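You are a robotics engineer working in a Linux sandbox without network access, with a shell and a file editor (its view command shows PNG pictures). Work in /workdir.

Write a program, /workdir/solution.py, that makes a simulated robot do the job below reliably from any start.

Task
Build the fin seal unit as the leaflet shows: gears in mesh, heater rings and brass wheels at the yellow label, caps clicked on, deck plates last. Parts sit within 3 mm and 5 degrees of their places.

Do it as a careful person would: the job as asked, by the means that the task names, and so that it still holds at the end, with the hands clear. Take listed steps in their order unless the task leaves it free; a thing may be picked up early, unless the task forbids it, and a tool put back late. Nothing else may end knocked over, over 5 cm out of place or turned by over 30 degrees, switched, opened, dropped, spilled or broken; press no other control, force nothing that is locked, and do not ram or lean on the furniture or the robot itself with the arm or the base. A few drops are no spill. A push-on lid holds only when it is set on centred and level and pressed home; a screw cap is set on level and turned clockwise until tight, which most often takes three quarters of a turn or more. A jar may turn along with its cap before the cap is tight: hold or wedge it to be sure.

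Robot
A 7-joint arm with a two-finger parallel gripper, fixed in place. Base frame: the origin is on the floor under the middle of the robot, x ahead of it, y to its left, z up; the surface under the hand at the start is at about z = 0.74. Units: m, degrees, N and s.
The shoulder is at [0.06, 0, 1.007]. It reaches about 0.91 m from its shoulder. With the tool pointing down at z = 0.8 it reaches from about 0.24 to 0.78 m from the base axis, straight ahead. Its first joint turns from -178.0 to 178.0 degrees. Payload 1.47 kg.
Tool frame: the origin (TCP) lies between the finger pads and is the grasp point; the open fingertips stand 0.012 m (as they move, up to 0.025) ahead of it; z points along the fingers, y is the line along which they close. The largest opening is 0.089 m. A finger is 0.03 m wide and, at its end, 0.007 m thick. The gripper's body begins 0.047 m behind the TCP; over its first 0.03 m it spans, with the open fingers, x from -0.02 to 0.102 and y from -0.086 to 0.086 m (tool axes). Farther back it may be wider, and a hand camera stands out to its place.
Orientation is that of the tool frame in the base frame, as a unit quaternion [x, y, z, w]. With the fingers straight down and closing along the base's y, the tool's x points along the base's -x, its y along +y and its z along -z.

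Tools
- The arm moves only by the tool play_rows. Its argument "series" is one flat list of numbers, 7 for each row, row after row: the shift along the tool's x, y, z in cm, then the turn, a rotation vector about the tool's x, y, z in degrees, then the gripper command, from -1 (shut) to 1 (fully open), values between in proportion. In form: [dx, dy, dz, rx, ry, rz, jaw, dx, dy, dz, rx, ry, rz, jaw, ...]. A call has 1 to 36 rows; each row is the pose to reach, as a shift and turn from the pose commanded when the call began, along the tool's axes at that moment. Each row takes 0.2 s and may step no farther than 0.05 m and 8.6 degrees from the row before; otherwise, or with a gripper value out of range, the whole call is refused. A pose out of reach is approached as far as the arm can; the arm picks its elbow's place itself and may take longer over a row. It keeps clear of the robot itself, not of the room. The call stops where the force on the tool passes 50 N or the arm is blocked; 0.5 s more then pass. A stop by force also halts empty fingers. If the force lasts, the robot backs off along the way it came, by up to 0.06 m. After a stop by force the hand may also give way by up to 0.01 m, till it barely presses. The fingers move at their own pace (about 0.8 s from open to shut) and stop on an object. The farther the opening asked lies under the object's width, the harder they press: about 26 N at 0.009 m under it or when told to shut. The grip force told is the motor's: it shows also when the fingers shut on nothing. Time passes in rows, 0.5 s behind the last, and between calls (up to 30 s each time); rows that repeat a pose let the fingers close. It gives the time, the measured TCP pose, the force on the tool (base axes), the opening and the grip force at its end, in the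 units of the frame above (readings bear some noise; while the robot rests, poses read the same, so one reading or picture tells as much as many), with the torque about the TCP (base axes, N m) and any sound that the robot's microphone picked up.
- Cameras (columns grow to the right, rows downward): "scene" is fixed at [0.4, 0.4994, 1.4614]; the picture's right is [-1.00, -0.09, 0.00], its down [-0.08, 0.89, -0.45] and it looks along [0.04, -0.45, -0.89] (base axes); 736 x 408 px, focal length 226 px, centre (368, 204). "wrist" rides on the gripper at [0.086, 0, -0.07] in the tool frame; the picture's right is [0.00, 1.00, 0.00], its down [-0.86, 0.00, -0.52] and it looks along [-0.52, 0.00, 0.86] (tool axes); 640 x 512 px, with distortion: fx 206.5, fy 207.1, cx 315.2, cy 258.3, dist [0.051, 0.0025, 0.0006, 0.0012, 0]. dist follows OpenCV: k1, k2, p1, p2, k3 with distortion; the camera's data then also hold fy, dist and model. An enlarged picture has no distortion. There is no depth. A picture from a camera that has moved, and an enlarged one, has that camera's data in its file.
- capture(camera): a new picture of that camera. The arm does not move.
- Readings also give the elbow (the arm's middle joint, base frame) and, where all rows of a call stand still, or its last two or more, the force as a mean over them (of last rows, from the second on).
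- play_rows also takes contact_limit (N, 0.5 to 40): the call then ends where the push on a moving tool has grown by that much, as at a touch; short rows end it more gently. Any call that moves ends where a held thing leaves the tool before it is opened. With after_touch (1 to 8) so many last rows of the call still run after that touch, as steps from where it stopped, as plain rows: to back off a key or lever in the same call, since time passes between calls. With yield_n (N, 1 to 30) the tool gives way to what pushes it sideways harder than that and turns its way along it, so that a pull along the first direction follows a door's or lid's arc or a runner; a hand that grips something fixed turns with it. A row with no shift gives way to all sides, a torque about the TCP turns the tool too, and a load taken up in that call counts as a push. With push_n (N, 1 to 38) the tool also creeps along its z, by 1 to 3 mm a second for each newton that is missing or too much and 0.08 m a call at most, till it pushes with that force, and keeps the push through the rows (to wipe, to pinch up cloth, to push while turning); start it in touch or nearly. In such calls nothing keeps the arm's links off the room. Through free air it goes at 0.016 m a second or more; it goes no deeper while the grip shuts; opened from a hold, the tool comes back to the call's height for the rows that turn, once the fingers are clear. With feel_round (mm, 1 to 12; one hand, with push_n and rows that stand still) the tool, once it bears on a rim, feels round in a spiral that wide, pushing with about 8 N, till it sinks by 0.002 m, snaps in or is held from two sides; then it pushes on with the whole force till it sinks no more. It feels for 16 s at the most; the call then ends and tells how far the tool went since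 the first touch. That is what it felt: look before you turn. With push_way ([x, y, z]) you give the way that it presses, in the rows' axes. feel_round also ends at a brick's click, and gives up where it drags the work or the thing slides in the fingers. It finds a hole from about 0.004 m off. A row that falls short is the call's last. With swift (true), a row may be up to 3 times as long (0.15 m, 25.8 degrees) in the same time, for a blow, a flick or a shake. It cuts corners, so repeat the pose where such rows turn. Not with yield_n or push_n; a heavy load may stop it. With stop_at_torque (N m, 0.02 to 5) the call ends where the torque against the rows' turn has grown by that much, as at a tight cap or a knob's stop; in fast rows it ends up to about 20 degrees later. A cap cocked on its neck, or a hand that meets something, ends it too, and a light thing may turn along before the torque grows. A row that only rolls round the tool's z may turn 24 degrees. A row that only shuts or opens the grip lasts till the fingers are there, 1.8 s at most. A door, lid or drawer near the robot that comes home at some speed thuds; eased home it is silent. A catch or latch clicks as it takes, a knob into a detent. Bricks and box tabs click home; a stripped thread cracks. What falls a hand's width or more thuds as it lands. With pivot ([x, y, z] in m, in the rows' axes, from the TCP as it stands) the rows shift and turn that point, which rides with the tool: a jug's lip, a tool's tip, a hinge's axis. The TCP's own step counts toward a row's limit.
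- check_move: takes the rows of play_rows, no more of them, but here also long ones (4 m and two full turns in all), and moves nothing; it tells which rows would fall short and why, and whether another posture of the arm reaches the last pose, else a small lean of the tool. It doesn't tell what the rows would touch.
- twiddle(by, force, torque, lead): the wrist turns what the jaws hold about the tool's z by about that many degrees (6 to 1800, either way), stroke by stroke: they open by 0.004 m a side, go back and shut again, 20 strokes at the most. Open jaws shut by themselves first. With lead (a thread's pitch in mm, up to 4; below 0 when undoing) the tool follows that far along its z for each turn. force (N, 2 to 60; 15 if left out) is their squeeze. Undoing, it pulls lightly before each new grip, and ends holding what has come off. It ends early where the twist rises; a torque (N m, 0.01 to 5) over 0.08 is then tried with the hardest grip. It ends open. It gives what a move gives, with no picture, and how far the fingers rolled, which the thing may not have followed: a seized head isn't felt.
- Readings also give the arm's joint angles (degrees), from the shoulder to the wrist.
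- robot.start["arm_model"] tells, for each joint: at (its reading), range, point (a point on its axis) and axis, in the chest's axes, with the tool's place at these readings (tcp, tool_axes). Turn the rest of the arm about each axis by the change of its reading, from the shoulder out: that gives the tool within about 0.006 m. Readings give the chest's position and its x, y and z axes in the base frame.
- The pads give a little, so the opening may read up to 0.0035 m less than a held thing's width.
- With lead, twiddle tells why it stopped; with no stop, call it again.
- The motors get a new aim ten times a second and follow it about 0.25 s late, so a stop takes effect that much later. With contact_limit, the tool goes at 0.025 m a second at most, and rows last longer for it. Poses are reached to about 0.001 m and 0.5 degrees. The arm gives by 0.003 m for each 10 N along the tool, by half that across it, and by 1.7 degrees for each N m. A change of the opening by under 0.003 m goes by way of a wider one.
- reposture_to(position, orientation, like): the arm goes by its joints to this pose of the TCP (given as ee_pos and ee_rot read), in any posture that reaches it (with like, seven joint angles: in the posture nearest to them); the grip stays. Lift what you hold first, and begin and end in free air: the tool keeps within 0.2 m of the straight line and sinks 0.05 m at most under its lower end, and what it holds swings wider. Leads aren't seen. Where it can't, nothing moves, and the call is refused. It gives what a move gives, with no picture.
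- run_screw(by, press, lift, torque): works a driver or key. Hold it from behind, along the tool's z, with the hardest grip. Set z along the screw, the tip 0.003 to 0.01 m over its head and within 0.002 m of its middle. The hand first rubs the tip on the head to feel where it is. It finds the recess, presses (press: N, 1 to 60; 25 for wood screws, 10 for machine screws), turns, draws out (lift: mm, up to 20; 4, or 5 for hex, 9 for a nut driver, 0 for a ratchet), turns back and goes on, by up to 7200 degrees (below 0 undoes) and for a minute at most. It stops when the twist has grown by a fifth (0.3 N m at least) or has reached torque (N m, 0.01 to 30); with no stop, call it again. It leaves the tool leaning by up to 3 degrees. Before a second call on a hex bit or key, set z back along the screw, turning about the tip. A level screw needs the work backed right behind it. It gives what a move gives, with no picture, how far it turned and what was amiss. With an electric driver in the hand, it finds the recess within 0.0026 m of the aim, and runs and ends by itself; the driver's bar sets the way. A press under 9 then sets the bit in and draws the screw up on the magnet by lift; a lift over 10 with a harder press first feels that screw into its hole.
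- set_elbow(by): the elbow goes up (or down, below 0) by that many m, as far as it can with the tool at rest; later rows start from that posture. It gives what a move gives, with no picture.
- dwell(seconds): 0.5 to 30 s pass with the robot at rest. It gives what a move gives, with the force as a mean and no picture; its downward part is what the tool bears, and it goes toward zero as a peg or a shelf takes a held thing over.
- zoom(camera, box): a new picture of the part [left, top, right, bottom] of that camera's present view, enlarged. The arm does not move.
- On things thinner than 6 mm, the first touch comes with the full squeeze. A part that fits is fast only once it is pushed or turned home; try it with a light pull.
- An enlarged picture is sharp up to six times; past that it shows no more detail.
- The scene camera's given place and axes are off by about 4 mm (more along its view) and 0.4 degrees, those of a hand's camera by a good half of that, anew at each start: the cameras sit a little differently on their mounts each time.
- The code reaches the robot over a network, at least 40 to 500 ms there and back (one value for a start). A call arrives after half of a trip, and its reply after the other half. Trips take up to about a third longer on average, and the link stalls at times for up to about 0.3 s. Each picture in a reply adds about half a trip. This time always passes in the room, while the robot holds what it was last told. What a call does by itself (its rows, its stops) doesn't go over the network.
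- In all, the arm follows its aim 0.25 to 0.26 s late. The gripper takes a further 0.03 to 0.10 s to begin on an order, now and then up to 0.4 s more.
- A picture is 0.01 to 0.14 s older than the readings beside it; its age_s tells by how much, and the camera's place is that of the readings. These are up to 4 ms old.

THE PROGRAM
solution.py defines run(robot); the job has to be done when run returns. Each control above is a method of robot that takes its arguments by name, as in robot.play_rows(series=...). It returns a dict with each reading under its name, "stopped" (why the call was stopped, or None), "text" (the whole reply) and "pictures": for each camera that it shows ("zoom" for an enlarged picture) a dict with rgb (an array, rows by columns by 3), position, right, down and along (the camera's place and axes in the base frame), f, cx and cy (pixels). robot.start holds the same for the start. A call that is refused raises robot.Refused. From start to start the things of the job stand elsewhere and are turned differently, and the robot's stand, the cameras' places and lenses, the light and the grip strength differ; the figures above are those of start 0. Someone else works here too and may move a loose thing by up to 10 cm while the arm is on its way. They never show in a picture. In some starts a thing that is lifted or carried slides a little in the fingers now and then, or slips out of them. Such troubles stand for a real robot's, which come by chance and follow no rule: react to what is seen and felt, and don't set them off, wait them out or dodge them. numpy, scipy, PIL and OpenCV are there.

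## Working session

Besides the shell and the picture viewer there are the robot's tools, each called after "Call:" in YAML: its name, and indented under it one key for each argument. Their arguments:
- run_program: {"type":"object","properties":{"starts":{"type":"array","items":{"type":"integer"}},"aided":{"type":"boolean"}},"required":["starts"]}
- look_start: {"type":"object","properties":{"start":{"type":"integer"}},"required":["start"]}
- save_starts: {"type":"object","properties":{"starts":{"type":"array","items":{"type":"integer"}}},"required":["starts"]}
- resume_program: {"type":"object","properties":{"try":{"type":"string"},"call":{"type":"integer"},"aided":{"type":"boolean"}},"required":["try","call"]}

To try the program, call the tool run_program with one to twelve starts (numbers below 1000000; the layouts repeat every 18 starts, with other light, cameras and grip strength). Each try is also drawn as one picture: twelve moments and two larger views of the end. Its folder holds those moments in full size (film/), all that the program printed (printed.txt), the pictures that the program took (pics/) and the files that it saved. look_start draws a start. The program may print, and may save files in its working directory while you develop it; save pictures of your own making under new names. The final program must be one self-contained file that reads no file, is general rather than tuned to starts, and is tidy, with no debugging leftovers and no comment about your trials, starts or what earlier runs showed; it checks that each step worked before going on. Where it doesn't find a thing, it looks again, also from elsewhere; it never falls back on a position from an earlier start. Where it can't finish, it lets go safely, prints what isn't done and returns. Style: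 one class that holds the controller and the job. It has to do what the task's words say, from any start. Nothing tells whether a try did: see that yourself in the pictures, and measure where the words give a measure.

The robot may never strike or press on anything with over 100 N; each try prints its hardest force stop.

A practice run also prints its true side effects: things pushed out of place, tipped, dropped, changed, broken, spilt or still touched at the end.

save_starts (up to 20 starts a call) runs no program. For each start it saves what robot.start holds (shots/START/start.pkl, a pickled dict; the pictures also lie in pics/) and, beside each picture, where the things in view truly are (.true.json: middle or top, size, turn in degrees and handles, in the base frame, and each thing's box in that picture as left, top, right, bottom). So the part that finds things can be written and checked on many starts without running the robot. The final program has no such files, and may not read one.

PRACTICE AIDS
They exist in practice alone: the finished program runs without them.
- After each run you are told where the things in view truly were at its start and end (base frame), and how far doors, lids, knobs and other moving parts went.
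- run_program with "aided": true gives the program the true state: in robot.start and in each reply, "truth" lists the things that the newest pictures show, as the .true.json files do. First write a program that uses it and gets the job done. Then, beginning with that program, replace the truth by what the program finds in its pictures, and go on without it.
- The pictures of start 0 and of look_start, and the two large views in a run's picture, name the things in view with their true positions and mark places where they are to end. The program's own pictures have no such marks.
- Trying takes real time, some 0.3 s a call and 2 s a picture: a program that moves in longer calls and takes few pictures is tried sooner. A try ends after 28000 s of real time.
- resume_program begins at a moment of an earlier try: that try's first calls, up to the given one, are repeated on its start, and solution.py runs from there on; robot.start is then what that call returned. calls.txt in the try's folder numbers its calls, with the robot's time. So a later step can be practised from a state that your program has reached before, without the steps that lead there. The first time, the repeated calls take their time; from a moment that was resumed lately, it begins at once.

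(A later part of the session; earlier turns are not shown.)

```bash
cd /workdir && wc -l dev/src.py dev/src_v2.py && ls && ls dev && sed -n 1,420p dev/src.py
```

```text
  1675 dev/src.py
  1218 dev/src_v2.py
  2893 total
dev
pics
runs
shots
solution.py
start0
build.py
bx.sh
det.py
e1.py
e10.py
e11.py
e12.py
e13.py
e14.py
e2.py
e3.py
e4.py
e5.py
e6.py
e7.py
e8.py
e9.py
exp_drop.py
exp_reach.py
fit.py
head.py
mock.py
mosaic.py
off.py
sh.py
sh2.py
sheet.py
slips.py
src.py
src_v1.py
src_v2.py
t1.py
t2.py
t3.py
t4.py
tr.sh
util.py
vis.py
"""Builds the fin seal unit: gears, idler, rings and spacers, wheels, caps and deck plates."""
import itertools
import sys  #D
from collections import namedtuple

import cv2
import numpy as np
from scipy.spatial import cKDTree
from scipy.spatial.transform import Rotation

MM = 1e-3
UP = np.array([0.0, 0.0, 1.0])

# A frame is a place and an orientation. A part's frame lies in the middle of its underside.
Frame = namedtuple("Frame", "pos rot")

# The part in the hand: its frame in the tool's as it was taken and as it is now, and the width of the grip.
Held = namedtuple("Held", "name frame taken width")

# grip: width between the fingers; floor: height of the part's surface under the fingertips;
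# band: radii of the face whose colour tells the kind; rims: radii of the edges on its top.
Kind = namedtuple("Kind", "radius height grip floor band rims teeth root", defaults=(0, 0.0))
KINDS = {
    "steel gear": Kind(0.0271, 0.019, 0.022, 0.0073, (0.008, 0.021), (0.0105, 0.0068), 20, 0.02165),
    "idler": Kind(0.0221, 0.019, 0.022, 0.0073, (0.009, 0.016), (0.0105, 0.0068), 16, 0.01675),
    "heater ring": Kind(0.0175, 0.014, 0.035, 0.0, (0.008, 0.0165), (0.0172, 0.0066)),
    "spacer": Kind(0.011, 0.014, 0.022, 0.0, (0.0073, 0.0102), (0.01045, 0.0068)),
    "brass wheel": Kind(0.0245, 0.013, 0.049, 0.0, (0.009, 0.023), (0.0238, 0.0068)),
    "green wheel": Kind(0.0245, 0.013, 0.049, 0.0, (0.0195, 0.0235), (0.024, 0.01835, 0.0068)),
    "cap": Kind(0.011, 0.0135, 0.022, 0.0, (0.0, 0.0095), (0.0105,)),
    "deck plate": Kind(0.12, 0.0203, 0.012, 0.0054, (), ()),
}

REVERSIBLE = ("heater ring", "spacer", "brass wheel", "green wheel")
SHINY = ("heater ring", "spacer", "deck plate")
BORE = 0.0068

# The base's x runs along its length, toward the yellow label's end; the labels lie at -y.
BASE_HALF = (0.125, 0.068)
BASE_TOP, STUB_TOP, SHAFT_TOP, POST_TOP, PIN_TOP = 0.017, 0.040, 0.072, 0.080, 0.0866
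POST_X, POST_Y = (0.0984, 0.1096), (0.0136, 0.0494)
PIN = (0.104, 0.022)
LABELS, LABEL_Y = ((-0.0801, -0.0099), (0.012, 0.078)), (-0.0658, -0.0544)
HOT = ((0.045, -0.025), (0.045, 0.025))
COLD = ((-0.045, -0.025), (-0.045, 0.025))
STUB = (0.0, 0.025)

# A deck plate's x runs along its length; the rail lies at +y.
PLATE_HALF = (0.118, 0.025)
RAIL_Y, HOLE_Y, HOLE_RADIUS = (0.013, 0.0247), -0.00606, 0.00386

# The places in the leaflet's order: kind, place on the base, turn in degrees.
Slot = namedtuple("Slot", "name xy z turn")
SLOTS = (
    [Slot("steel gear", xy, BASE_TOP, 9 * (xy[1] > 0)) for xy in HOT + COLD]
    + [Slot("idler", STUB, BASE_TOP, 0)]
    + [Slot("heater ring", xy, 0.036, 0) for xy in HOT]
    + [Slot("spacer", xy, 0.036, 0) for xy in COLD]
    + [Slot("brass wheel", xy, 0.050, 0) for xy in HOT]
    + [Slot("green wheel", xy, 0.050, 0) for xy in COLD]
    + [Slot("cap", xy, 0.063, 0) for xy in HOT + COLD]
    + [Slot("deck plate", (0.0, side * (PIN[1] - HOLE_Y)), POST_TOP, 90 - 90 * side) for side in (1, -1)]
)

FULL_OPENING, FINGER_GAP = 0.0889, 0.009
WRIST_BACK, WRIST_SIDE, ARM_LENGTH = 0.247, 0.076, 0.638
WRIST_TURN = 165
HAND_MARGINS = np.array([0, 0, 0.001, 0.003, 0.008, 0.008])
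TRAVEL_HEIGHT = 0.14
MAP_STEP, MAP_SIZE = 0.004, 520
SWEEPS = ((1, 0.57), (-1, 0.6), (1, 0.46), (-1, 0.5))
ATTEMPTS = 6


class Trouble(Exception):
    """A step did not work; it may be tried again."""


class FinSealBuilder:
    """The arm's controller, the camera's work and the job itself."""

    def __init__(self, robot):
        self.robot = robot
        self.state = start = robot.start
        self.aim = self.measured()
        self.opening = FULL_OPENING
        self.shoulder = np.add(start["chest position"], start["arm_model"]["point"][1])
        self.lens = start["pictures"]["wrist"]
        self.eye = np.array([0.086, 0.0, -0.0706])
        self.eye_axes = np.array([[0, 1, 0], [-0.8557, 0, -0.5175], [-0.5175, 0, 0.8557]])
        self.mount = np.zeros(6)
        # The table's hue in this light follows from that of the gripper's body, at the picture's foot.
        self.tone = np.median(self.hue(self.lens["rgb"][470:505, 200:440]), axis=(0, 1)) + [0.06, 0.16]
        self.table = 0.74
        self.map_corner = self.shoulder[:2] - MAP_STEP * MAP_SIZE / 2
        self.bare = np.zeros((MAP_SIZE, MAP_SIZE), bool)
        self.leaflet = np.zeros((0, 3))
        self.surfaces = {}
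        self.attitudes = self.downward(0) * Rotation.from_euler(
            "XY", list(itertools.product(range(-30, 31, 5), range(-45, 66, 5))), degrees=True)
        self.base = None
        self.loose = []
        self.done = []
        self.held = None
        self.clicked = False
        self.focus = self.aim.pos
        self.failures = []
        self.sweeps = itertools.cycle(SWEEPS)
        self.shots = 0  #D
        self.log = open("log.txt", "w")  #D

    def note(self, *words):  #D
        with np.printoptions(precision=2, suppress=True, linewidth=200):  #D
            print(f"[{self.state['time_s']:.0f}s p{self.shots}]", *[round(w, 3) if isinstance(w, float) else w for w in words], file=self.log, flush=True)  #D

    def keep(self, tag, picture, **more):  #D
        import pickle  #D
        pickle.dump(dict(picture=picture, mount=self.mount, table=self.table, base=self.base and tuple(self.base), tool=tuple(self.measured()), width=self.state["width"], **more), open(f"v{self.shots:03d}_{tag}.pkl", "wb"))  #D

    # ---------------------------------------------------------------- geometry

    @staticmethod
    def wrap(angle, period=360.0):
        return (angle + period / 2) % period - period / 2

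    @staticmethod
    def ramp(x, zero, one):
        return np.clip((x - zero) / (one - zero), 0, 1).astype(np.float32)

    @staticmethod
    def spin(degrees):
        return Rotation.from_euler("z", degrees, degrees=True)

    @staticmethod
    def yaw(rot):
        """Where a frame's x points, read from its y, which stays level."""
        x, y, _ = rot.apply([0, 1, 0])
        return np.degrees(np.arctan2(y, x)) + (90 if rot.apply(UP)[2] < 0 else -90)

    @staticmethod
    def lean(rot):
        """How far a frame's z is from pointing up."""
        return np.degrees(np.arccos(np.clip(rot.apply(UP)[2], -1, 1)))

    @staticmethod
    def place(frame, points):
        return frame.rot.apply(points) + frame.pos

    @staticmethod
    def local(frame, points):
        return frame.rot.inv().apply(np.subtract(points, frame.pos))

    def chain(self, outer, inner):
        return Frame(self.place(outer, inner.pos), outer.rot * inner.rot)

    def invert(self, frame):
        return Frame(self.local(frame, np.zeros(3)), frame.rot.inv())

    @staticmethod
    def turned(frame, pivot, degrees):
        """The frame, turned about the pivot by a rotation vector."""
        turn = Rotation.from_rotvec(degrees, degrees=True)
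        return Frame(pivot + turn.apply(frame.pos - pivot), turn * frame.rot)

    @staticmethod
    def lifted(frame, by):
        return Frame(frame.pos + by * UP, frame.rot)

    def flat(self, xy, yaw=0.0):
        """The frame of a thing that lies on the table."""
        return Frame(np.array([xy[0], xy[1], self.table]), self.spin(yaw))

    def downward(self, heading, tilt=0.0):
        """Fingers down, the camera on the side of heading, the fingers leaning that way by tilt."""
        return self.spin(heading) * Rotation.from_euler("XY", [180, tilt], degrees=True)

    def polar(self, pos):
        x, y = np.subtract(pos[:2], self.shoulder[:2])
        return np.hypot(x, y), np.degrees(np.arctan2(y, x))

    def around(self, radius, bearing, z):
        return np.r_[self.shoulder[:2], z] + self.spin(bearing).apply([radius, 0, 0])

    @staticmethod
    def circle(x, y, z, radius, count=24):
        """Points of an edge, each with the edge's direction."""
        a = np.arange(count) * 2 * np.pi / count
        return np.c_[x + radius * np.cos(a), y + radius * np.sin(a), z + 0 * a, -np.sin(a), np.cos(a), 0 * a]

    @staticmethod
    def rectangle(xs, ys, z, spacing):
        (x0, x1), (y0, y1) = sorted(xs), sorted(ys)
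        corners = np.array([[x0, y0, z], [x1, y0, z], [x1, y1, z], [x0, y1, z]])
        sides = []
        for a, b in zip(corners, np.roll(corners, -1, 0)):
            length = np.linalg.norm(b - a)
            count = max(3, int(length / spacing))
            share = (np.arange(count)[:, None] + 0.7) / (count + 0.4)
            sides.append(np.hstack([a + share * (b - a), np.tile((b - a) / length, (count, 1))]))
        return np.vstack(sides)

    # ---------------------------------------------------------------- the hand's room

    @staticmethod
    def fingertip(opening):
        """How far the fingertips stand ahead of the TCP; they swing on 55 mm links."""
        return np.sqrt(0.055 ** 2 - (opening / 2 - 0.009) ** 2) - 0.03

    def hand_blocks(self, opening):
        """Boxes round the hand's +y half, from the fingertip up: two opposite corners each."""
        tip, half = self.fingertip(opening), opening / 2
        return np.array([
            [-0.015, half, tip - 0.012, 0.015, half + 0.008, tip],
            [-0.015, half, tip - 0.038, 0.015, half + 0.012, tip - 0.012],
            [-0.018, half, tip - 0.048, 0.018, half + 0.020, tip - 0.038],
            [-0.020, -0.045, -0.077, 0.020, half + 0.042, tip - 0.048],
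            [-0.030, -0.045, -0.140, 0.105, 0.045, -0.047],
            [-0.055, -0.055, -0.300, 0.055, 0.055, -0.085]])

    def hand_corners(self, opening):
        """The corners of those boxes: by box, by half of the hand and by corner."""
        corners = np.array([list(itertools.product(*block.reshape(2, 3).T)) for block in self.hand_blocks(opening)])
        return np.stack([corners, corners * [1, -1, 1]], axis=1)

    def hand_gaps(self, tool, opening, points):
        """Each point's distance from each box of the hand."""
        blocks, p = self.hand_blocks(opening), self.local(tool, points)
        p[:, 1] = np.abs(p[:, 1])
        out = np.maximum(blocks[:, :3] - p[:, None], p[:, None] - blocks[:, 3:])
        return np.linalg.norm(np.maximum(out, 0), axis=2) + np.minimum(out.max(2), 0)

    def clearances(self, tool, opening, obstacles):
        """Each box's least distance from the obstacles, less a margin that grows up the hand."""
        near = obstacles[np.linalg.norm(obstacles[:, :2] - tool.pos[:2], axis=1) < 0.25]
        return self.hand_gaps(tool, opening, near).min(0) - HAND_MARGINS if len(near) else np.ones(6)

    def solids(self, name, spacing):
        """A thing as upright prisms: each one's outline and its lower and upper height."""
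        def disc(x, y, radius):
            return self.circle(x, y, 0, radius, max(8, int(2 * np.pi * radius / spacing)))

        def block(xs, ys):
            return self.rectangle(xs, ys, 0, spacing)

        if name == "base":
            solids = [(block(*[(-h, h) for h in BASE_HALF]), 0, BASE_TOP), (disc(*STUB, 6 * MM), BASE_TOP, STUB_TOP)]
            solids += [(block(xs, LABEL_Y), BASE_TOP, BASE_TOP) for xs in LABELS]
            for x, y in HOT + COLD:
                solids += [(disc(x, y, 6 * MM), BASE_TOP, SHAFT_TOP),
                           (block(np.copysign(POST_X, x), np.copysign(POST_Y, y)), BASE_TOP, POST_TOP),
                           (disc(*np.copysign(PIN, (x, y)), 3 * MM), POST_TOP, PIN_TOP)]
            return solids
        kind = KINDS[name]
        if name == "deck plate":
            length, width = [(-h, h) for h in PLATE_HALF]
            return [(block(length, width), 0, kind.floor), (block(length, RAIL_Y), kind.floor, kind.height)]
        hub = [(disc(0, 0, kind.grip / 2), kind.floor, kind.height)] if kind.floor else []
        return [(disc(0, 0, kind.radius), 0, kind.floor or kind.height)] + hub

    def surface(self, name, spacing=4 * MM):
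        """Points all over a thing, each with the surface's normal."""
        if (name, spacing) not in self.surfaces:
            points = []
            for outline, low, high in self.solids(name, spacing):
                wall = np.c_[outline[:, :3], np.cross(outline[:, 3:], UP)]
                points += [wall + np.r_[z * UP, 0, 0, 0] for z in np.linspace(low, high, 2 + int((high - low) / spacing))]
                face = self.grid(np.ptp(wall[:, :2], axis=0).max() / 2, spacing) + wall[:, :3].mean(0)
                face = face[(face @ wall[:, 3:].T < (wall[:, :3] * wall[:, 3:]).sum(1)).all(1)]
                sides = ((high, UP),) if low or name == "base" else ((high, UP), (low, -UP))
                points += [np.c_[face + z * UP, np.tile(normal, (len(face), 1))] for z, normal in sides]
            self.surfaces[name, spacing] = np.vstack(points)
        return self.surfaces[name, spacing]

    def shell(self, name, frame, spacing=4 * MM):
        return self.place(frame, self.surface(name, spacing)[:, :3])

    def things(self, without=None):
        """The name and frame of the base, of each fitted part and of each loose one."""
        return ([("base", self.base)]
                + [(slot.name, self.seat(slot)) for slot in self.done
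                   if not isinstance(without, Slot) or slot.xy != without.xy]
                + [(part["name"], part["frame"]) for part in self.loose if part is not without])

    def obstacles(self, without=None):
        """Points on the leaflet, the unit and the loose parts."""
        return np.vstack([self.leaflet] + [self.shell(*thing) for thing in self.things(without)])

    def spare_reach(self, tool):
        """How much farther the arm could stretch at this pose."""
        axis = tool.rot.apply(UP)
        flange = tool.pos - WRIST_BACK * axis - self.shoulder
        side = flange - axis * (flange @ axis)
        return ARM_LENGTH - np.linalg.norm(flange - WRIST_SIDE * side / np.linalg.norm(side))

    def in_reach(self, tool):
        """The pose, drawn toward the robot as far as needed."""
        radius, bearing = self.polar(tool.pos)
        while radius > 0.3 and (self.spare_reach(tool) < 0
                                or self.clearances(tool, self.opening, self.leaflet).min() < 0):
            radius -= 2 * MM
            tool = Frame(self.around(radius, bearing, tool.pos[2]), tool.rot)
        return tool

    def raised(self, tool):
        """The pose above the given one at which the hand and what it holds pass over everything."""
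        hang = -tool.rot.apply(self.shell(*self.held[:2]))[:, 2].min() if self.held else 0
        return self.in_reach(Frame(np.r_[tool.pos[:2], self.table + TRAVEL_HEIGHT + max(hang - 0.036, 0)], tool.rot))

    def leaned(self, tool, pivot):
        """The pose, leaning outward about the pivot by the few degrees that bring it within reach."""
        axis = self.spin(self.polar(tool.pos)[1]).apply([0, -1, 0])
        for _ in range(10):
            if self.spare_reach(self.lifted(tool, 0.04)) < -4 * MM:
                tool = self.turned(tool, pivot, 0.5 * axis)
        return tool

    def wrist_turn(self, tool):
        return self.wrap(self.yaw(tool.rot) - self.polar(tool.pos)[1])

    # ---------------------------------------------------------------- motion

    def measured(self):
        return Frame(np.array(self.state["ee_pos"], float), Rotation.from_quat(self.state["ee_rot"]))

    def play(self, waypoints, step=0.03, **options):
        """Goes straight from pose to pose; tells whether the last one was reached."""
        poses = []
        for a, b in zip([self.aim] + waypoints, waypoints):
            shift, turn = b.pos - a.pos, (b.rot * a.rot.inv()).as_rotvec(degrees=True)
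            count = 1 + int(max(np.linalg.norm(shift) / step, np.linalg.norm(turn) / 8))
            poses += [Frame(a.pos + s * shift, Rotation.from_rotvec(s * turn, degrees=True) * a.rot)
                      for s in np.arange(1, count + 1) / count]
        for first in range(0, len(poses), 20):
            batch, series = poses[first:first + 20], []
            for pose in batch:
                turn = (self.aim.rot.inv() * pose.rot).as_rotvec(degrees=True)
                series += [*100 * self.local(self.aim, pose.pos), *turn, 2 * self.opening / FULL_OPENING - 1]
            self.state = self.robot.play_rows(series=[float(x) for x in series], **options)
            now, way = self.measured(), batch[-1].pos - self.aim.pos
            if not self.state["stopped"]:
                self.aim = batch[-1]
            elif "contact_limit" in options and way.any():
                self.aim = Frame(self.aim.pos + way * ((now.pos - self.aim.pos) @ way) / (way @ way), self.aim.rot)
            else:
                self.aim = now
            if self.state["stopped"] or self.state.get("heard"):  #D
                self.note("   stopped:", str(self.state["stopped"])[:150], "heard", self.state.get("heard"), "F", self.state["wrist_force"], now.pos * 1000, self.state["joint angles"])  #D
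            self.clicked |= "snap" in str(self.state.get("heard"))
            self.check_grip()
            if self.state["stopped"]:
                return False
        return True

    def check_grip(self):
        """Notices a part that has slipped out of the fingers."""
        if self.held and self.state["width"] < self.held.width - 5 * MM:
            name, self.held, self.focus = self.held.name, None, self.measured().pos
            self.note(self.state["text"])  #D
            raise Trouble(f"the {name} slipped out of the fingers")

    def rise(self, by, **options):
        return self.play([self.lifted(self.aim, by)], **options)

    def rise_clear(self):
        """Goes straight up to the height from which the hand passes over everything."""
        lack = self.raised(self.aim).pos[2] - self.aim.pos[2]
        if lack > 5 * MM and not self.play([self.lifted(self.aim, max(lack - 0.04, lack / 2)), self.raised(self.aim)]):
            raise Trouble("the way up was cut short")

    def settle(self, goal, within=0.6 * MM, lever=0.06):
        """Brings the measured pose, and not only the commanded one, to the goal."""
        for _ in range(4):
            now = self.measured()
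            shift, turn = goal.pos - now.pos, goal.rot * now.rot.inv()
            if max(np.linalg.norm(shift * [1, 1, 0.5]), lever * turn.magnitude()) < within:
                break
            if not self.play([Frame(self.aim.pos + shift, turn * self.aim.rot)], contact_limit=8):
                raise Trouble("the hand met something")

    def set_fingers(self, opening):
        self.opening = opening
        self.play([self.aim])

    def posture(self, goal):
        """Goes by the joints, to the posture with the elbow up."""
        like = [self.polar(goal.pos)[1], 0, 0, 100, 0, 80, -self.wrist_turn(goal)]
        self.state = self.robot.reposture_to(position=goal.pos.tolist(), orientation=goal.rot.as_quat().tolist(),
                                             like=[float(a) for a in like])
        self.aim = self.measured() if self.state["stopped"] else goal
        self.note("   posture", self.state["stopped"], self.state["joint angles"])  #D
        self.check_grip()

    def mend_posture(self):
        """Brings an elbow that has wandered to one side back up, high over the table."""
        high = Frame(self.around(0.5, self.polar(self.aim.pos)[1], self.table + 0.28), self.aim.rot)
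        self.note("   mend", self.state["joint angles"])  #D
        if self.play([high], 0.048):
            self.posture(high)

    def arc(self, start, goal):
        """Poses from start to goal round the robot, within the wrist's range."""
        a, b = (np.r_[self.polar(f.pos), f.pos[2], self.wrist_turn(f),
                      np.degrees(np.arcsin(f.rot.apply([1, 0, 0])[2]))] for f in (start, goal))
        change = b - a
        length = np.linalg.norm([change[0], np.radians(change[1]) * max(a[0], b[0]), change[2]])
        count = 1 + int(max(length / 0.04, np.hypot(change[1] + change[3], change[4]) / 7.5))
        way = [a + change * i / count for i in range(1, count)]
        return [self.in_reach(Frame(self.around(r, bearing, z), self.downward(bearing + turn, tilt)))
                for r, bearing, z, turn, tilt in way] + [goal]

    def travel(self, goal):
        """Goes over everything on the table, and in front of the leaflet, to a pose as high."""
        self.rise_clear()
        if abs(self.state["joint angles"][2]) > (75 if self.held else 40):
            self.mend_posture()
        path = self.arc(self.aim, goal)
        if min(self.clearances(pose, self.opening, self.leaflet).min() for pose in path) < 0.01:
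            near, far = (Frame(self.around(min(self.polar(f.pos)[0], 0.54), self.polar(f.pos)[1], f.pos[2]), f.rot)
                         for f in (self.aim, goal))
            path = self.arc(self.aim, near) + self.arc(near, far) + self.arc(far, goal)
```

```bash
cd /workdir && sed -n 420,850p dev/src.py
```

```text
            path = self.arc(self.aim, near) + self.arc(near, far) + self.arc(far, goal)
        arrived, now = self.play(path, 0.048), self.measured()
        if not arrived or np.linalg.norm(now.pos - goal.pos) > 0.015:
            self.mend_posture()
            raise Trouble("the way was cut short")
        drift = Rotation.from_rotvec(0.3 * (now.rot * goal.rot.inv()).as_rotvec())
        self.aim = Frame(goal.pos + 0.3 * (now.pos - goal.pos), drift * goal.rot)

    # ---------------------------------------------------------------- pictures

    def look(self, points, lowest_row=400):
        """An enlarged picture from the hand's camera that takes in the points."""
        seen = (self.local(self.measured(), points) - self.eye) @ self.eye_axes.T
        xy = seen[:, :2] / np.maximum(seen[:, 2:], 0.3 * np.linalg.norm(seen, axis=1, keepdims=True))
        square = (xy ** 2).sum(1, keepdims=True)
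        uv = (self.lens["f"] * xy * (1 + self.lens["dist"][0] * square) + [self.lens["cx"], self.lens["cy"]])
        uv = np.clip(uv, [90, 10], [540, lowest_row])
        middle, half = (uv.min(0) + uv.max(0)) / 2, max(44, *np.ptp(uv, axis=0) * [0.4, 0.5])
        bottom = min(max(middle[1] + half, 2 * half), lowest_row)
        box = [middle[0] - 1.25 * half, max(bottom - 2 * half, 0), middle[0] + 1.25 * half, bottom]
        picture = self.robot.zoom(camera="wrist", box=[int(np.clip(x, 0, 640)) for x in box])["pictures"]["zoom"]
        self.shots += 1  #D
        self.keep(sys._getframe(1).f_code.co_name, picture, held=self.held and (self.held[0], tuple(self.held[1])), done=[SLOTS.index(slot) for slot in self.done])  #D
        return self.prepare(picture)

    def prepare(self, picture):
        u, _, vt = np.linalg.svd(np.array([picture["right"], picture["down"], picture["along"]], float))
        rgb = np.asarray(picture["rgb"], np.float32)
        log = cv2.GaussianBlur(np.log(rgb + 30), (0, 0), 0.9)
        gx, gy = (cv2.Sobel(log, cv2.CV_32F, dx, 1 - dx) / 8 for dx in (1, 0))
        plates = [self.seat(slot) for slot in self.done if slot.name == "deck plate"]
        if self.held and self.held.name == "deck plate":
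            plates.append(self.chain(self.measured(), self.held.frame))
        return {"rgb": cv2.GaussianBlur(rgb, (0, 0), 0.7), "axes": u @ vt, "f": picture["f"],
                "position": np.array(picture["position"], float),
                "centre": np.array([picture["cx"], picture["cy"]]) - 0.5,
                "slopes": np.dstack([(gx * gx).mean(2), (gx * gy).mean(2), (gy * gy).mean(2)]),
                "tool": self.measured(), "opening": self.state["width"], "held": self.held, "plates": plates}

    def camera(self, view, mount=None):
        """The view's 3 x 4 projection, with the camera's true seat on its mount."""
        mount = self.mount if mount is None else mount
        lens = np.array([[view["f"], 0, view["centre"][0]], [0, view["f"], view["centre"][1]], [0, 0, 1]])
        place = np.c_[view["axes"], -view["axes"] @ view["position"] - mount[3:]]
        return lens @ cv2.Rodrigues(mount[:3])[0] @ place

    def project(self, view, points, mount=None):
        matrix = self.camera(view, mount)
        seen = points @ matrix[:, :3].T + matrix[:, 3]
        return seen[..., :2] / np.maximum(seen[..., 2:], 1e-3)

    @staticmethod
    def sample(image, uv):
        flat = np.clip(uv, -99, 9999).astype(np.float32).reshape(-1, uv.shape[-2], 2)
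        return cv2.remap(image, flat, None, cv2.INTER_LINEAR).reshape(uv.shape[:-1] + image.shape[2:])

    def past_hand(self, view):
        """A mask of the picture that leaves out the fingers and what they hold."""
        shapes = [self.place(view["tool"], box) for box in self.hand_corners(view["opening"])[:4].reshape(-1, 8, 3)]
        if view["held"]:
            shapes.append(self.span(view["held"].name, self.chain(view["tool"], view["held"].frame), 3 * MM))
        mask = np.ones(view["rgb"].shape[:2], np.float32)
        for shape in shapes:
            cv2.fillConvexPoly(mask, cv2.convexHull(self.project(view, shape).astype(np.int32)), 0)
        return mask

    @staticmethod
    def plane(corner, step, z):
        """From a cell of a level map to its place in the room."""
        return np.array([[step, 0, corner[0]], [0, step, corner[1]], [0, 0, z], [0, 0, 1]])

    def top_view(self, view, corner, size, step, z):
        """The picture redrawn on the level plane at z, as maps of how much each cell looks like each thing."""
        matrix = self.camera(view) @ self.plane(corner, step, z)
        flags = cv2.INTER_LINEAR | cv2.WARP_INVERSE_MAP
        rgb = cv2.warpPerspective(view["rgb"], matrix, (size, size), flags=flags)
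        seen = cv2.warpPerspective(self.past_hand(view), matrix, (size, size), flags=flags)
        ahead = np.add.outer(matrix[2, 1] * np.arange(size), matrix[2, 0] * np.arange(size)) + matrix[2, 2]
        return self.colours(rgb, (seen > 0.99) & (ahead > 0), step)

    @staticmethod
    def hue(rgb):
        """How red and how yellow each pixel is, whatever its brightness."""
        return -np.diff(np.log(np.asarray(rgb, np.float32) + 8), axis=2)

    def colours(self, rgb, seen, step):
        """Sorts colours by how they differ from the table's, which takes out the light's cast."""
        hue, tone = self.hue(rgb), self.tone
        for spread in (0.09, 0.04):
            off = np.abs(hue - tone)
            plain = seen & (off[..., 0] < spread) & (off[..., 1] < spread) & (rgb[..., 1] > 35)
            if plain.sum() > 0.05 * seen.sum():
                tone = np.median(hue[plain][::7], axis=0)
        red, yellow = hue[..., 0] - tone[0], hue[..., 1] - tone[1]
        usual = np.median(rgb[..., 1][plain][::7]) if plain.any() else 120.0
        plain, window = plain.astype(np.float32), (int(0.07 / step) | 1,) * 2
        light = (rgb[..., 1] * (cv2.blur(plain, window) + 0.02)
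                 / (cv2.blur(plain * rgb[..., 1], window) + 0.02 * usual))
        ramp = self.ramp
        dull = ramp(abs(red + 0.04), 0.2, 0.14) * ramp(yellow, -0.45, -0.35) * ramp(yellow, 0.2, 0.1)
        glare = ramp(light, 1.3, 1.5)
        grey = np.maximum(ramp(yellow, -0.04, -0.09), glare) * dull
        tan = ramp(abs(red), 0.08, 0.05) * ramp(abs(yellow), 0.09, 0.055)
        gold = ramp(yellow, 0.25, 0.5) * ramp(red, -0.25, -0.15)
        maps = {"seen": 1.0, "light": np.log(light + 0.05), "table": tan * (1 - glare),
                "base": ramp(red, 0.1, 0.25) * (1 - gold), "label": gold,
                "steel gear": grey * ramp(light, 1.0, 0.8),
                "idler": tan * ramp(light, 0.95, 1.15),
                "heater ring": grey * ramp(light, 0.8, 1.1),
                "spacer": grey,
                "brass wheel": np.maximum(gold, 0.9 * glare),
                "green wheel": ramp(red, -0.12, -0.3) * ramp(yellow, -0.25, -0.1),
                "cap": ramp(yellow, -0.4, -0.6),
                "deck plate": grey * ramp(light, 0.55, 0.8)}
        return {name: (m * seen).astype(np.float32) for name, m in maps.items()}

    # ---------------------------------------------------------------- finding things

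    def round_parts(self, view, centre, half):
        """The round parts that lie on the table within half of the centre."""
        step, corner = 1.25 * MM, np.asarray(centre[:2]) - half
        maps = self.top_view(view, corner, int(2 * half / step), step, self.table + 0.012)
        foot, above = view["position"][:2], view["position"][2] - self.table
        reach = np.hypot(*np.mgrid[-28:29, -28:29]) * step
        found = []
        for name, kind in KINDS.items():
            if not kind.band:
                continue
            face = (reach >= kind.band[0]) & (reach <= kind.band[1])
            rim = (reach >= kind.radius + MM) & (reach <= kind.radius + 6 * MM)
            match = cv2.filter2D(maps[name], -1, (face / face.sum() - rim / rim.sum()).astype(np.float32))
            peaks = (match == cv2.dilate(match, np.ones((9, 9), np.uint8))) & (match > 0.25)
            for cell in np.argwhere(peaks)[:, ::-1]:
                xy = corner + cell * step
                wall = (foot - xy) * (kind.floor or kind.height) / above
                score = self.likeness(maps, name, cell, step, wall)
                on_post = self.covers("base", self.base, xy + (foot - xy) * (POST_TOP - 0.012) / above)
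                if score > (0.7 if on_post else 0.4):
                    xy = xy - (foot - xy) * (0.012 - 0.8 * (kind.floor or kind.height)) / above
                    found.append({"name": name, "frame": self.flat(xy), "score": score})
        return found

    def likeness(self, maps, name, cell, step, wall):
        """How much the spot looks like that part, standing free; wall is where its side shows."""
        kind = KINDS[name]
        angles = np.arange(96) * 2 * np.pi / 96
        spokes = np.c_[np.cos(angles), np.sin(angles)]

        def ring(layer, inner, outer, shift=0.0):
            radii = np.linspace(inner, outer, 4)[:, None, None]
            return self.sample(maps[layer], cell + (radii * spokes + shift) / step).mean(0)

        beyond = kind.radius + 3.5 * MM, kind.radius + 7 * MM, np.outer(spokes @ wall > 0, wall)
        free = (ring("seen", *beyond) - ring("deck plate" if name == "idler" else name, *beyond)).mean()
        shape = 0.0 if name == "idler" else free ** 3
        if kind.teeth:
            wave = np.exp(1j * kind.teeth * angles)
            teeth = max(abs((ring(layer, kind.root + MM, kind.radius - MM, np.array(shift)) * wave).mean())
                        for shift in itertools.product((-1.5 * MM, 0, 1.5 * MM), repeat=2)
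                        for layer in (name, "light"))
            shape = max(shape, free * self.ramp(teeth, 0.04, 0.1))
        return float(shape * ring(name, *kind.band).mean() * self.ramp(ring("table", *beyond).mean(), 0.15, 0.6))

    def oblongs(self, layer, corner, half_size):
        """The places where a map shows a filled rectangle of that size, best first."""
        x, y = np.meshgrid(*[np.arange(-40, 41) * MAP_STEP] * 2)
        best, turns = np.zeros_like(layer), np.zeros_like(layer)
        for turn in np.arange(0, 180, 2.5):
            c, s = np.cos(np.radians(turn)), np.sin(np.radians(turn))
            out = np.maximum(abs(c * x + s * y) - half_size[0], abs(c * y - s * x) - half_size[1])
            inside = self.ramp(out, MAP_STEP / 2, -MAP_STEP / 2)
            rim = self.ramp(out, 3.5 * MAP_STEP, 2.5 * MAP_STEP) - inside
            match = cv2.filter2D(layer, -1, inside / inside.sum() - rim / rim.sum())
            turns[match > best] = turn
            best = np.maximum(best, match)
        peaks = (best == cv2.dilate(best, np.ones((15, 15), np.uint8))) & (best > 0.4)
        return sorted(({"frame": self.flat(corner + MAP_STEP * np.array([col, row]), turns[row, col]),
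                        "score": float(best[row, col])} for row, col in np.argwhere(peaks)),
                      key=lambda thing: -thing["score"])

    def plates(self, metal, seen, corner):
        """The deck plates that lie on the table, in view from end to end."""
        ends = np.array([[-PLATE_HALF[0] - 0.012, 0, 0], [PLATE_HALF[0] + 0.012, 0, 0]])
        return [dict(thing, name="deck plate") for thing in self.oblongs(metal, corner, PLATE_HALF)
                if thing["score"] > 0.62
                and self.sample(seen, (self.place(thing["frame"], ends)[:, :2] - corner) / MAP_STEP).min() > 0.9]

    def find_base(self, red, gold):
        """The red plate, turned so that the yellow label lies where it should."""
        for thing in self.oblongs(red, self.map_corner, BASE_HALF):
            spots = np.array([[x, y, 0] for x in np.linspace(*LABELS[1], 8) for y in np.linspace(-0.07, -0.05, 5)])
            frames = [Frame(thing["frame"].pos, self.spin(turn) * thing["frame"].rot) for turn in (0, 180)]
            label = [self.sample(gold, (self.place(f, spots)[:, :2] - self.map_corner) / MAP_STEP).mean()
                     for f in frames]
            self.note("base", thing["score"], thing["frame"].pos * 1000, np.array(label))  #D
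            if max(label) > 0.05 + 2 * min(label):
                return frames[int(np.argmax(label))]
        return None

    def find_leaflet(self, paper):
        """Points on the leaflet's face, which leans back from the edge that it stands on."""
        block = np.ones((5, 5), np.uint8)
        paper = cv2.morphologyEx(cv2.morphologyEx(paper.astype(np.uint8), cv2.MORPH_CLOSE, block), cv2.MORPH_OPEN, block)
        sides = []
        for contour in cv2.findContours(paper, cv2.RETR_EXTERNAL, cv2.CHAIN_APPROX_NONE)[0]:
            if cv2.contourArea(contour) * MAP_STEP ** 2 > 0.015:
                hull = self.map_corner + MAP_STEP * cv2.approxPolyDP(cv2.convexHull(contour), 3, True)[:, 0]
                sides += [(a, b) for a, b in zip(hull, np.roll(hull, -1, 0)) if self.polar((a + b) / 2)[0] > 0.5]
        if sides:
            a, b = max(sides, key=lambda side: self.wrap(self.polar(side[0])[1] - self.polar(side[1])[1]))
            back = self.spin(90).apply(np.r_[b - a, 0]) / np.linalg.norm(b - a)
            self.note("leaflet", a * 1000, b * 1000, back)  #D
            self.leaflet = np.array([np.r_[a + s * (b - a), self.table] + h * (UP + 0.55 * back)
                                     for s in np.linspace(0, 1, 30) for h in np.linspace(0, 0.27, 19)])

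    def covers(self, name, frame, xy):
        """Whether the point lies on the base or the part."""
        x, y, _ = np.abs(self.spin(-self.yaw(frame.rot)).apply(np.r_[xy[:2] - frame.pos[:2], 0]))
        half = {"base": BASE_HALF, "deck plate": PLATE_HALF}.get(name)
        if half:
            return x < half[0] + 5 * MM and y < half[1] + 5 * MM
        return np.hypot(x, y) < KINDS[name].radius + 7 * MM

    def remember(self, found):
        """Adds sightings to the list of loose parts; of two at one place, the larger and clearer stays."""
        kept = []
        parts = sorted(found, key=lambda p: -p["score"] - 10 * KINDS[p["name"]].radius) + self.loose
        for part in sorted(parts, key=lambda p: not p.get("stray")):
            xy = part["frame"].pos
            if part.get("stray") or not (self.covers("base", self.base, xy) or self.polar(xy)[0] > 0.95
                                         or any(self.covers(other["name"], other["frame"], xy) for other in kept)):
                kept.append(part)
        self.loose = kept

    def survey(self, with_base=False):
        """Sweeps the hand's camera over the table, each time along another way, and maps it."""
        views, (side, radius) = [], next(self.sweeps)

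        def view_at(bearing):
            goal = Frame(self.around(radius, bearing, self.table + 0.34), self.downward(bearing + 90 * side))
            self.posture(goal)
            corners = [self.place(goal, [x, y, 0.34]) for x in (-0.3, 0.26) for y in (-0.45, 0.45)]
            views.append(self.look(np.array(corners), 230 if self.held else 285))
            maps = self.top_view(views[-1], self.map_corner, MAP_SIZE, MAP_STEP, self.table + 0.008)
            views[-1]["maps"] = {name: maps[name] for name in
                                 ("seen", "base", "label", "table", "heater ring", "deck plate")}
            beyond = np.array([self.around(r, bearing + way * a, 0)[:2] for r in np.arange(0.35, 0.88, 0.03)
                               for a in (8, 12, 16)])
            return self.sample(maps["table"], (beyond - self.map_corner) / MAP_STEP).mean() > 0.12

        self.rise_clear()
        first = self.polar(self.aim.pos)[1]
        if self.aim.pos[2] < self.table + 0.2:
            self.travel(Frame(self.around(radius, first, self.table + 0.3), self.downward(first + 90 * side)))
        for way, bearing in ((1, first), (-1, first - 22)):
            while view_at(bearing) and abs(bearing) < 135:
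                bearing += 22 * way
        self.digest(views, with_base)
        return views

    def map_cells(self, z):
        return np.dstack([*np.meshgrid(*[np.arange(MAP_SIZE)] * 2), np.ones((MAP_SIZE, MAP_SIZE))]) @ self.plane(
            self.map_corner, MAP_STEP, z)[:3].T

    def digest(self, views, with_base):
        """Joins the views of a sweep into one map and finds the things on it."""
        cells = self.map_cells(self.table)[..., :2]
        nearest = np.argmin([np.linalg.norm(cells - view["position"][:2], axis=2) + 9 * (1 - view["maps"]["seen"])
                             for view in views], axis=0)
        ever = {name: np.max([view["maps"][name] for view in views], axis=0)
                for name in ("seen", "base", "label", "table", "heater ring")}
        self.bare = np.choose(nearest, [view["maps"]["table"] for view in views]) > 0.5
        if with_base:
            red = np.maximum(ever["base"], ever["label"]) * (1 - ever["table"])
            self.base = self.find_base(red, ever["label"]) or self.base
        if self.base is None:
            return
        metal = np.choose(nearest, [view["maps"]["deck plate"] for view in views])
        plates = self.plates(metal, ever["seen"], self.map_corner)
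        paper = (ever["heater ring"] + ever["base"] > 0.5) & (ever["table"] < 0.5)
        for frame, half in [(self.base, BASE_HALF)] + [(plate["frame"], PLATE_HALF) for plate in plates]:
            inside = np.abs(self.local(frame, np.c_[cells.reshape(-1, 2), np.zeros(MAP_SIZE ** 2)])[:, :2])
            paper &= (inside > np.add(half, 0.012)).any(1).reshape(paper.shape)
        if not len(self.leaflet):
            self.find_leaflet(paper)
        self.remember(plates + [part for view in views for part in self.round_parts(view, view["position"], 0.42)])
        self.note("map", [(p["name"][:5], round(p["score"], 2), *np.round(p["frame"].pos[:2] * 1000).astype(int).tolist()) for p in self.loose])  #D

    # ---------------------------------------------------------------- measuring by edges

    def edges(self, name, eye):
        """The edges of a thing that a camera at eye (in the thing's frame) can see."""
        if name == "base":
            edges = [self.rectangle((-0.12484, 0.12484), (-0.06773, 0.06773), 0.0151, 8 * MM)]
            edges += [self.rectangle(xs, LABEL_Y, 0.0178, 5 * MM) for xs in LABELS]
            for sx, sy in itertools.product((-1, 1), repeat=2):
                edges += [self.rectangle(np.multiply(sx, POST_X), np.multiply(sy, POST_Y), POST_TOP, 3 * MM),
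                          self.circle(sx * HOT[1][0], sy * HOT[1][1], SHAFT_TOP, 4.06 * MM, 12)]
            return np.vstack(edges)
        kind = KINDS[name]
        if name == "deck plate":
            length = (-PLATE_HALF[0], PLATE_HALF[0])
            sheet = self.rectangle(length, (-PLATE_HALF[1], 0.0123), kind.floor, 3 * MM)
            return np.vstack([sheet[sheet[:, 1] < 0.012], self.rectangle(length, RAIL_Y, kind.height, 3 * MM)]
                             + [self.circle(x, HOLE_Y, kind.floor, HOLE_RADIUS) for x in (-PIN[0], PIN[0])])
        edges = [self.circle(0, 0, kind.height, r, int(24 + 2000 * r)) for r in kind.rims]
        if kind.teeth:
            edges.append(self.teeth_edges(kind, eye))
        else:
            foot = self.circle(0, 0, 0.5 * MM, kind.radius, int(24 + 1000 * kind.radius))
            edges.append(foot[np.einsum("ij,ij->i", foot[:, :2], eye[:2] - foot[:, :2]) > 0.02 * kind.radius])
        return np.vstack(edges)

    def teeth_edges(self, kind, eye):
        """The upper and lower edges of a gear's teeth, where they stand against the background."""
        depths, widths = np.array([4.1, 2.1, 0.8, 0]) * MM, np.array([1.55, 1.5, 1.0, 0.6]) * MM
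        tooth = [[kind.radius - d, side * w, 0, side, -slope, 0]
                 for d, w, slope in zip(depths, widths, (0, 0.2, 0.45)) for side in (-1, 1)]
        tooth = np.array(tooth + [[kind.radius, 0, 0, 0, -1, 0]], float)
        gap = self.spin(180 / kind.teeth)
        tooth = np.vstack([tooth, np.r_[gap.apply([kind.root, 0, 0]), gap.apply([0, -1, 0])]])
        ring = np.vstack([np.hstack([turn.apply(tooth[:, :3]), turn.apply(tooth[:, 3:])])
                          for turn in (self.spin(360 * i / kind.teeth) for i in range(kind.teeth))])
        edges = np.vstack([ring, ring + [0, 0, kind.floor, 0, 0, 0]])
        outside = edges[:, :3] + 0.3 * MM * np.cross(UP, edges[:, 3:])
        heights = np.r_[np.linspace(0, kind.floor, 8), np.linspace(kind.floor, kind.height, 5)][:, None, None]
        rays = outside + (eye - outside) * (heights - outside[:, 2:]) / (eye[2] - outside[:, 2:])
        radius = np.hypot(rays[..., 0], rays[..., 1])
        aside = radius * np.abs(self.wrap(np.arctan2(rays[..., 1], rays[..., 0]), 2 * np.pi / kind.teeth))
        solid = (radius < kind.root) | (aside < np.interp(radius, kind.radius - depths, widths, right=-1))
        solid[8:] = radius[8:] < kind.grip / 2
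        return edges[~solid.any(0)]

    def visible(self, view, name, frame):
        """The edges of a thing that lie in the picture and are not behind the fingers."""
        edges = self.edges(name, self.local(frame, view["position"]))
        points = self.place(frame, edges[:, :3])
        uv = self.project(view, points)
        shown = ((uv > 6) & (uv < np.subtract(view["rgb"].shape[1::-1], 6))).all(1)
        eye = self.local(view["tool"], view["position"])
        way = self.local(view["tool"], points) - eye
        for x in (0.015, 0.0, -0.015):
            share = np.clip((x - eye[0]) / np.minimum(way[:, :1], -1e-6), 0.5, 1)
            crossing = self.place(view["tool"], eye + share * way)
            shown &= self.hand_gaps(view["tool"], view["opening"], crossing)[:, :3].min(1) > 0.8 * MM
        for plate in view["plates"] if name == "base" else []:
            eye, far = self.local(plate, view["position"]), self.local(plate, points)
            for z in (0, KINDS["deck plate"].height):
                crossing = eye + (far - eye) * (z - eye[2]) / (far[:, 2:] - eye[2])
                shown &= (np.abs(crossing[:, :2]) > np.add(PLATE_HALF, MM)).any(1)
        return edges[shown]

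    def normals(self, view, frame, edges):
        """Where the edges lie in the picture, and the directions across them."""
        points = self.place(frame, edges[:, :3])
        uv = self.project(view, points)
        along = self.project(view, points + 1e-4 * frame.rot.apply(edges[:, 3:])) - uv
        return uv, along[:, ::-1] * [-1, 1] / np.linalg.norm(along, axis=1, keepdims=True)

    def strength(self, slopes, uv, normals):
        """How sharply the picture changes across each direction."""
        weights = np.stack([normals[:, 0] ** 2, 2 * normals[:, 0] * normals[:, 1], normals[:, 1] ** 2], 1)
        return np.sqrt(np.maximum((self.sample(slopes, uv) * weights).sum(-1), 0))

    def scale(self, view, frame):
        """Pixels to a metre, at the thing."""
        return view["f"] / ((frame.pos - view["position"]) @ view["axes"][2])

    def best_match(self, view, name, frames, shifts):
        """Of the frames, each moved by each shift, the one whose edges fit the picture best."""
        blur = max(0.7, 0.35 * MM * self.scale(view, frames[0]))
        slopes = cv2.GaussianBlur(view["slopes"], (0, 0), blur)
        best = (-1, None)
        for frame in frames:
            edges = self.visible(view, name, frame)
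            if len(edges) < 12:
                continue
            _, normals = self.normals(view, frame, edges)
            uv = self.project(view, self.place(frame, edges[:, :3]) + shifts[:, None])
            across = self.strength(slopes, uv, normals)
            along = self.strength(slopes, uv, normals[:, ::-1] * [-1, 1])
            scores = ((across - along) / (across + along + 0.02)).mean(1)
            if scores.max() > best[0]:
                best = scores.max(), Frame(frame.pos + shifts[scores.argmax()], frame.rot)
        if best[1] is None:
            raise Trouble(f"the {name} is out of view")
        return best[1]

    def fit(self, views, name, frame, freedom, ranges, axes=None, calibrate=False):
        """Fits a thing's edges to the pictures; gives its frame and the share of edges that agree.

        freedom holds how far it may shift (m) along and turn (degrees) about the axes (its own, if none);
        ranges holds how far from each edge the picture is searched, round by round.
        """
        spread = np.r_[freedom[:3], np.radians(freedom[3:]), [0.006] * 3 * calibrate, [0.004] * 3 * calibrate]
        shown = [self.visible(view, name, frame) for view in views]
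        if sum(map(len, shown)) < 12:
            return frame, 0.0
        mount, x, axes = self.mount, np.zeros(len(spread)), frame.rot if axes is None else axes

        def unpack(x):
            x = x * spread
            moved = Frame(frame.pos + axes.apply(x[:3]), Rotation.from_rotvec(axes.apply(x[3:6])) * frame.rot)
            return moved, mount + x[6:] if calibrate else mount

        def misses(x, matches):
            moved, seat = unpack(x)
            return np.concatenate([((self.project(view, self.place(moved, edges[:, :3]), seat) - uv) * n).sum(1)
                                   for view, edges, (uv, n, _) in zip(views, shown, matches)])

        for reach in ranges:
            moved, self.mount = unpack(x)
            matches = [self.nearest_edges(view, moved, edges, reach) for view, edges in zip(views, shown)]
            clear = np.concatenate([match[2] for match in matches])
            noise = np.concatenate([np.full(len(edges), 0.3 + 0.12 * reach * self.scale(view, moved))
                                    for view, edges in zip(views, shown)])
            for _ in range(4):
                miss = misses(x, matches)
                slope = np.array([misses(x + 1e-3 * e, matches) - miss for e in np.eye(len(x))]).T / 1e-3
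                weight = clear / (noise ** 2 + miss ** 2) / 4
                x -= np.linalg.solve(slope.T * weight @ slope + np.eye(len(x)), slope.T * weight @ miss + x)
        moved, self.mount = unpack(x)
        matches = [self.nearest_edges(view, moved, edges, max(0.7 * MM, ranges[-1]))
                   for view, edges in zip(views, shown)]
        agree = np.abs(misses(x, matches)) < np.maximum(2 * noise, 0.6 * MM * self.scale(views[0], moved))
        return moved, float((agree & np.concatenate([match[2] for match in matches])).mean())

    def nearest_edges(self, view, frame, edges, reach):
        """For each point of a model's edges, the picture's edge beside it and whether there is one."""
        uv, normals = self.normals(view, frame, edges)
        span = max(2.0, reach * self.scale(view, frame))
```

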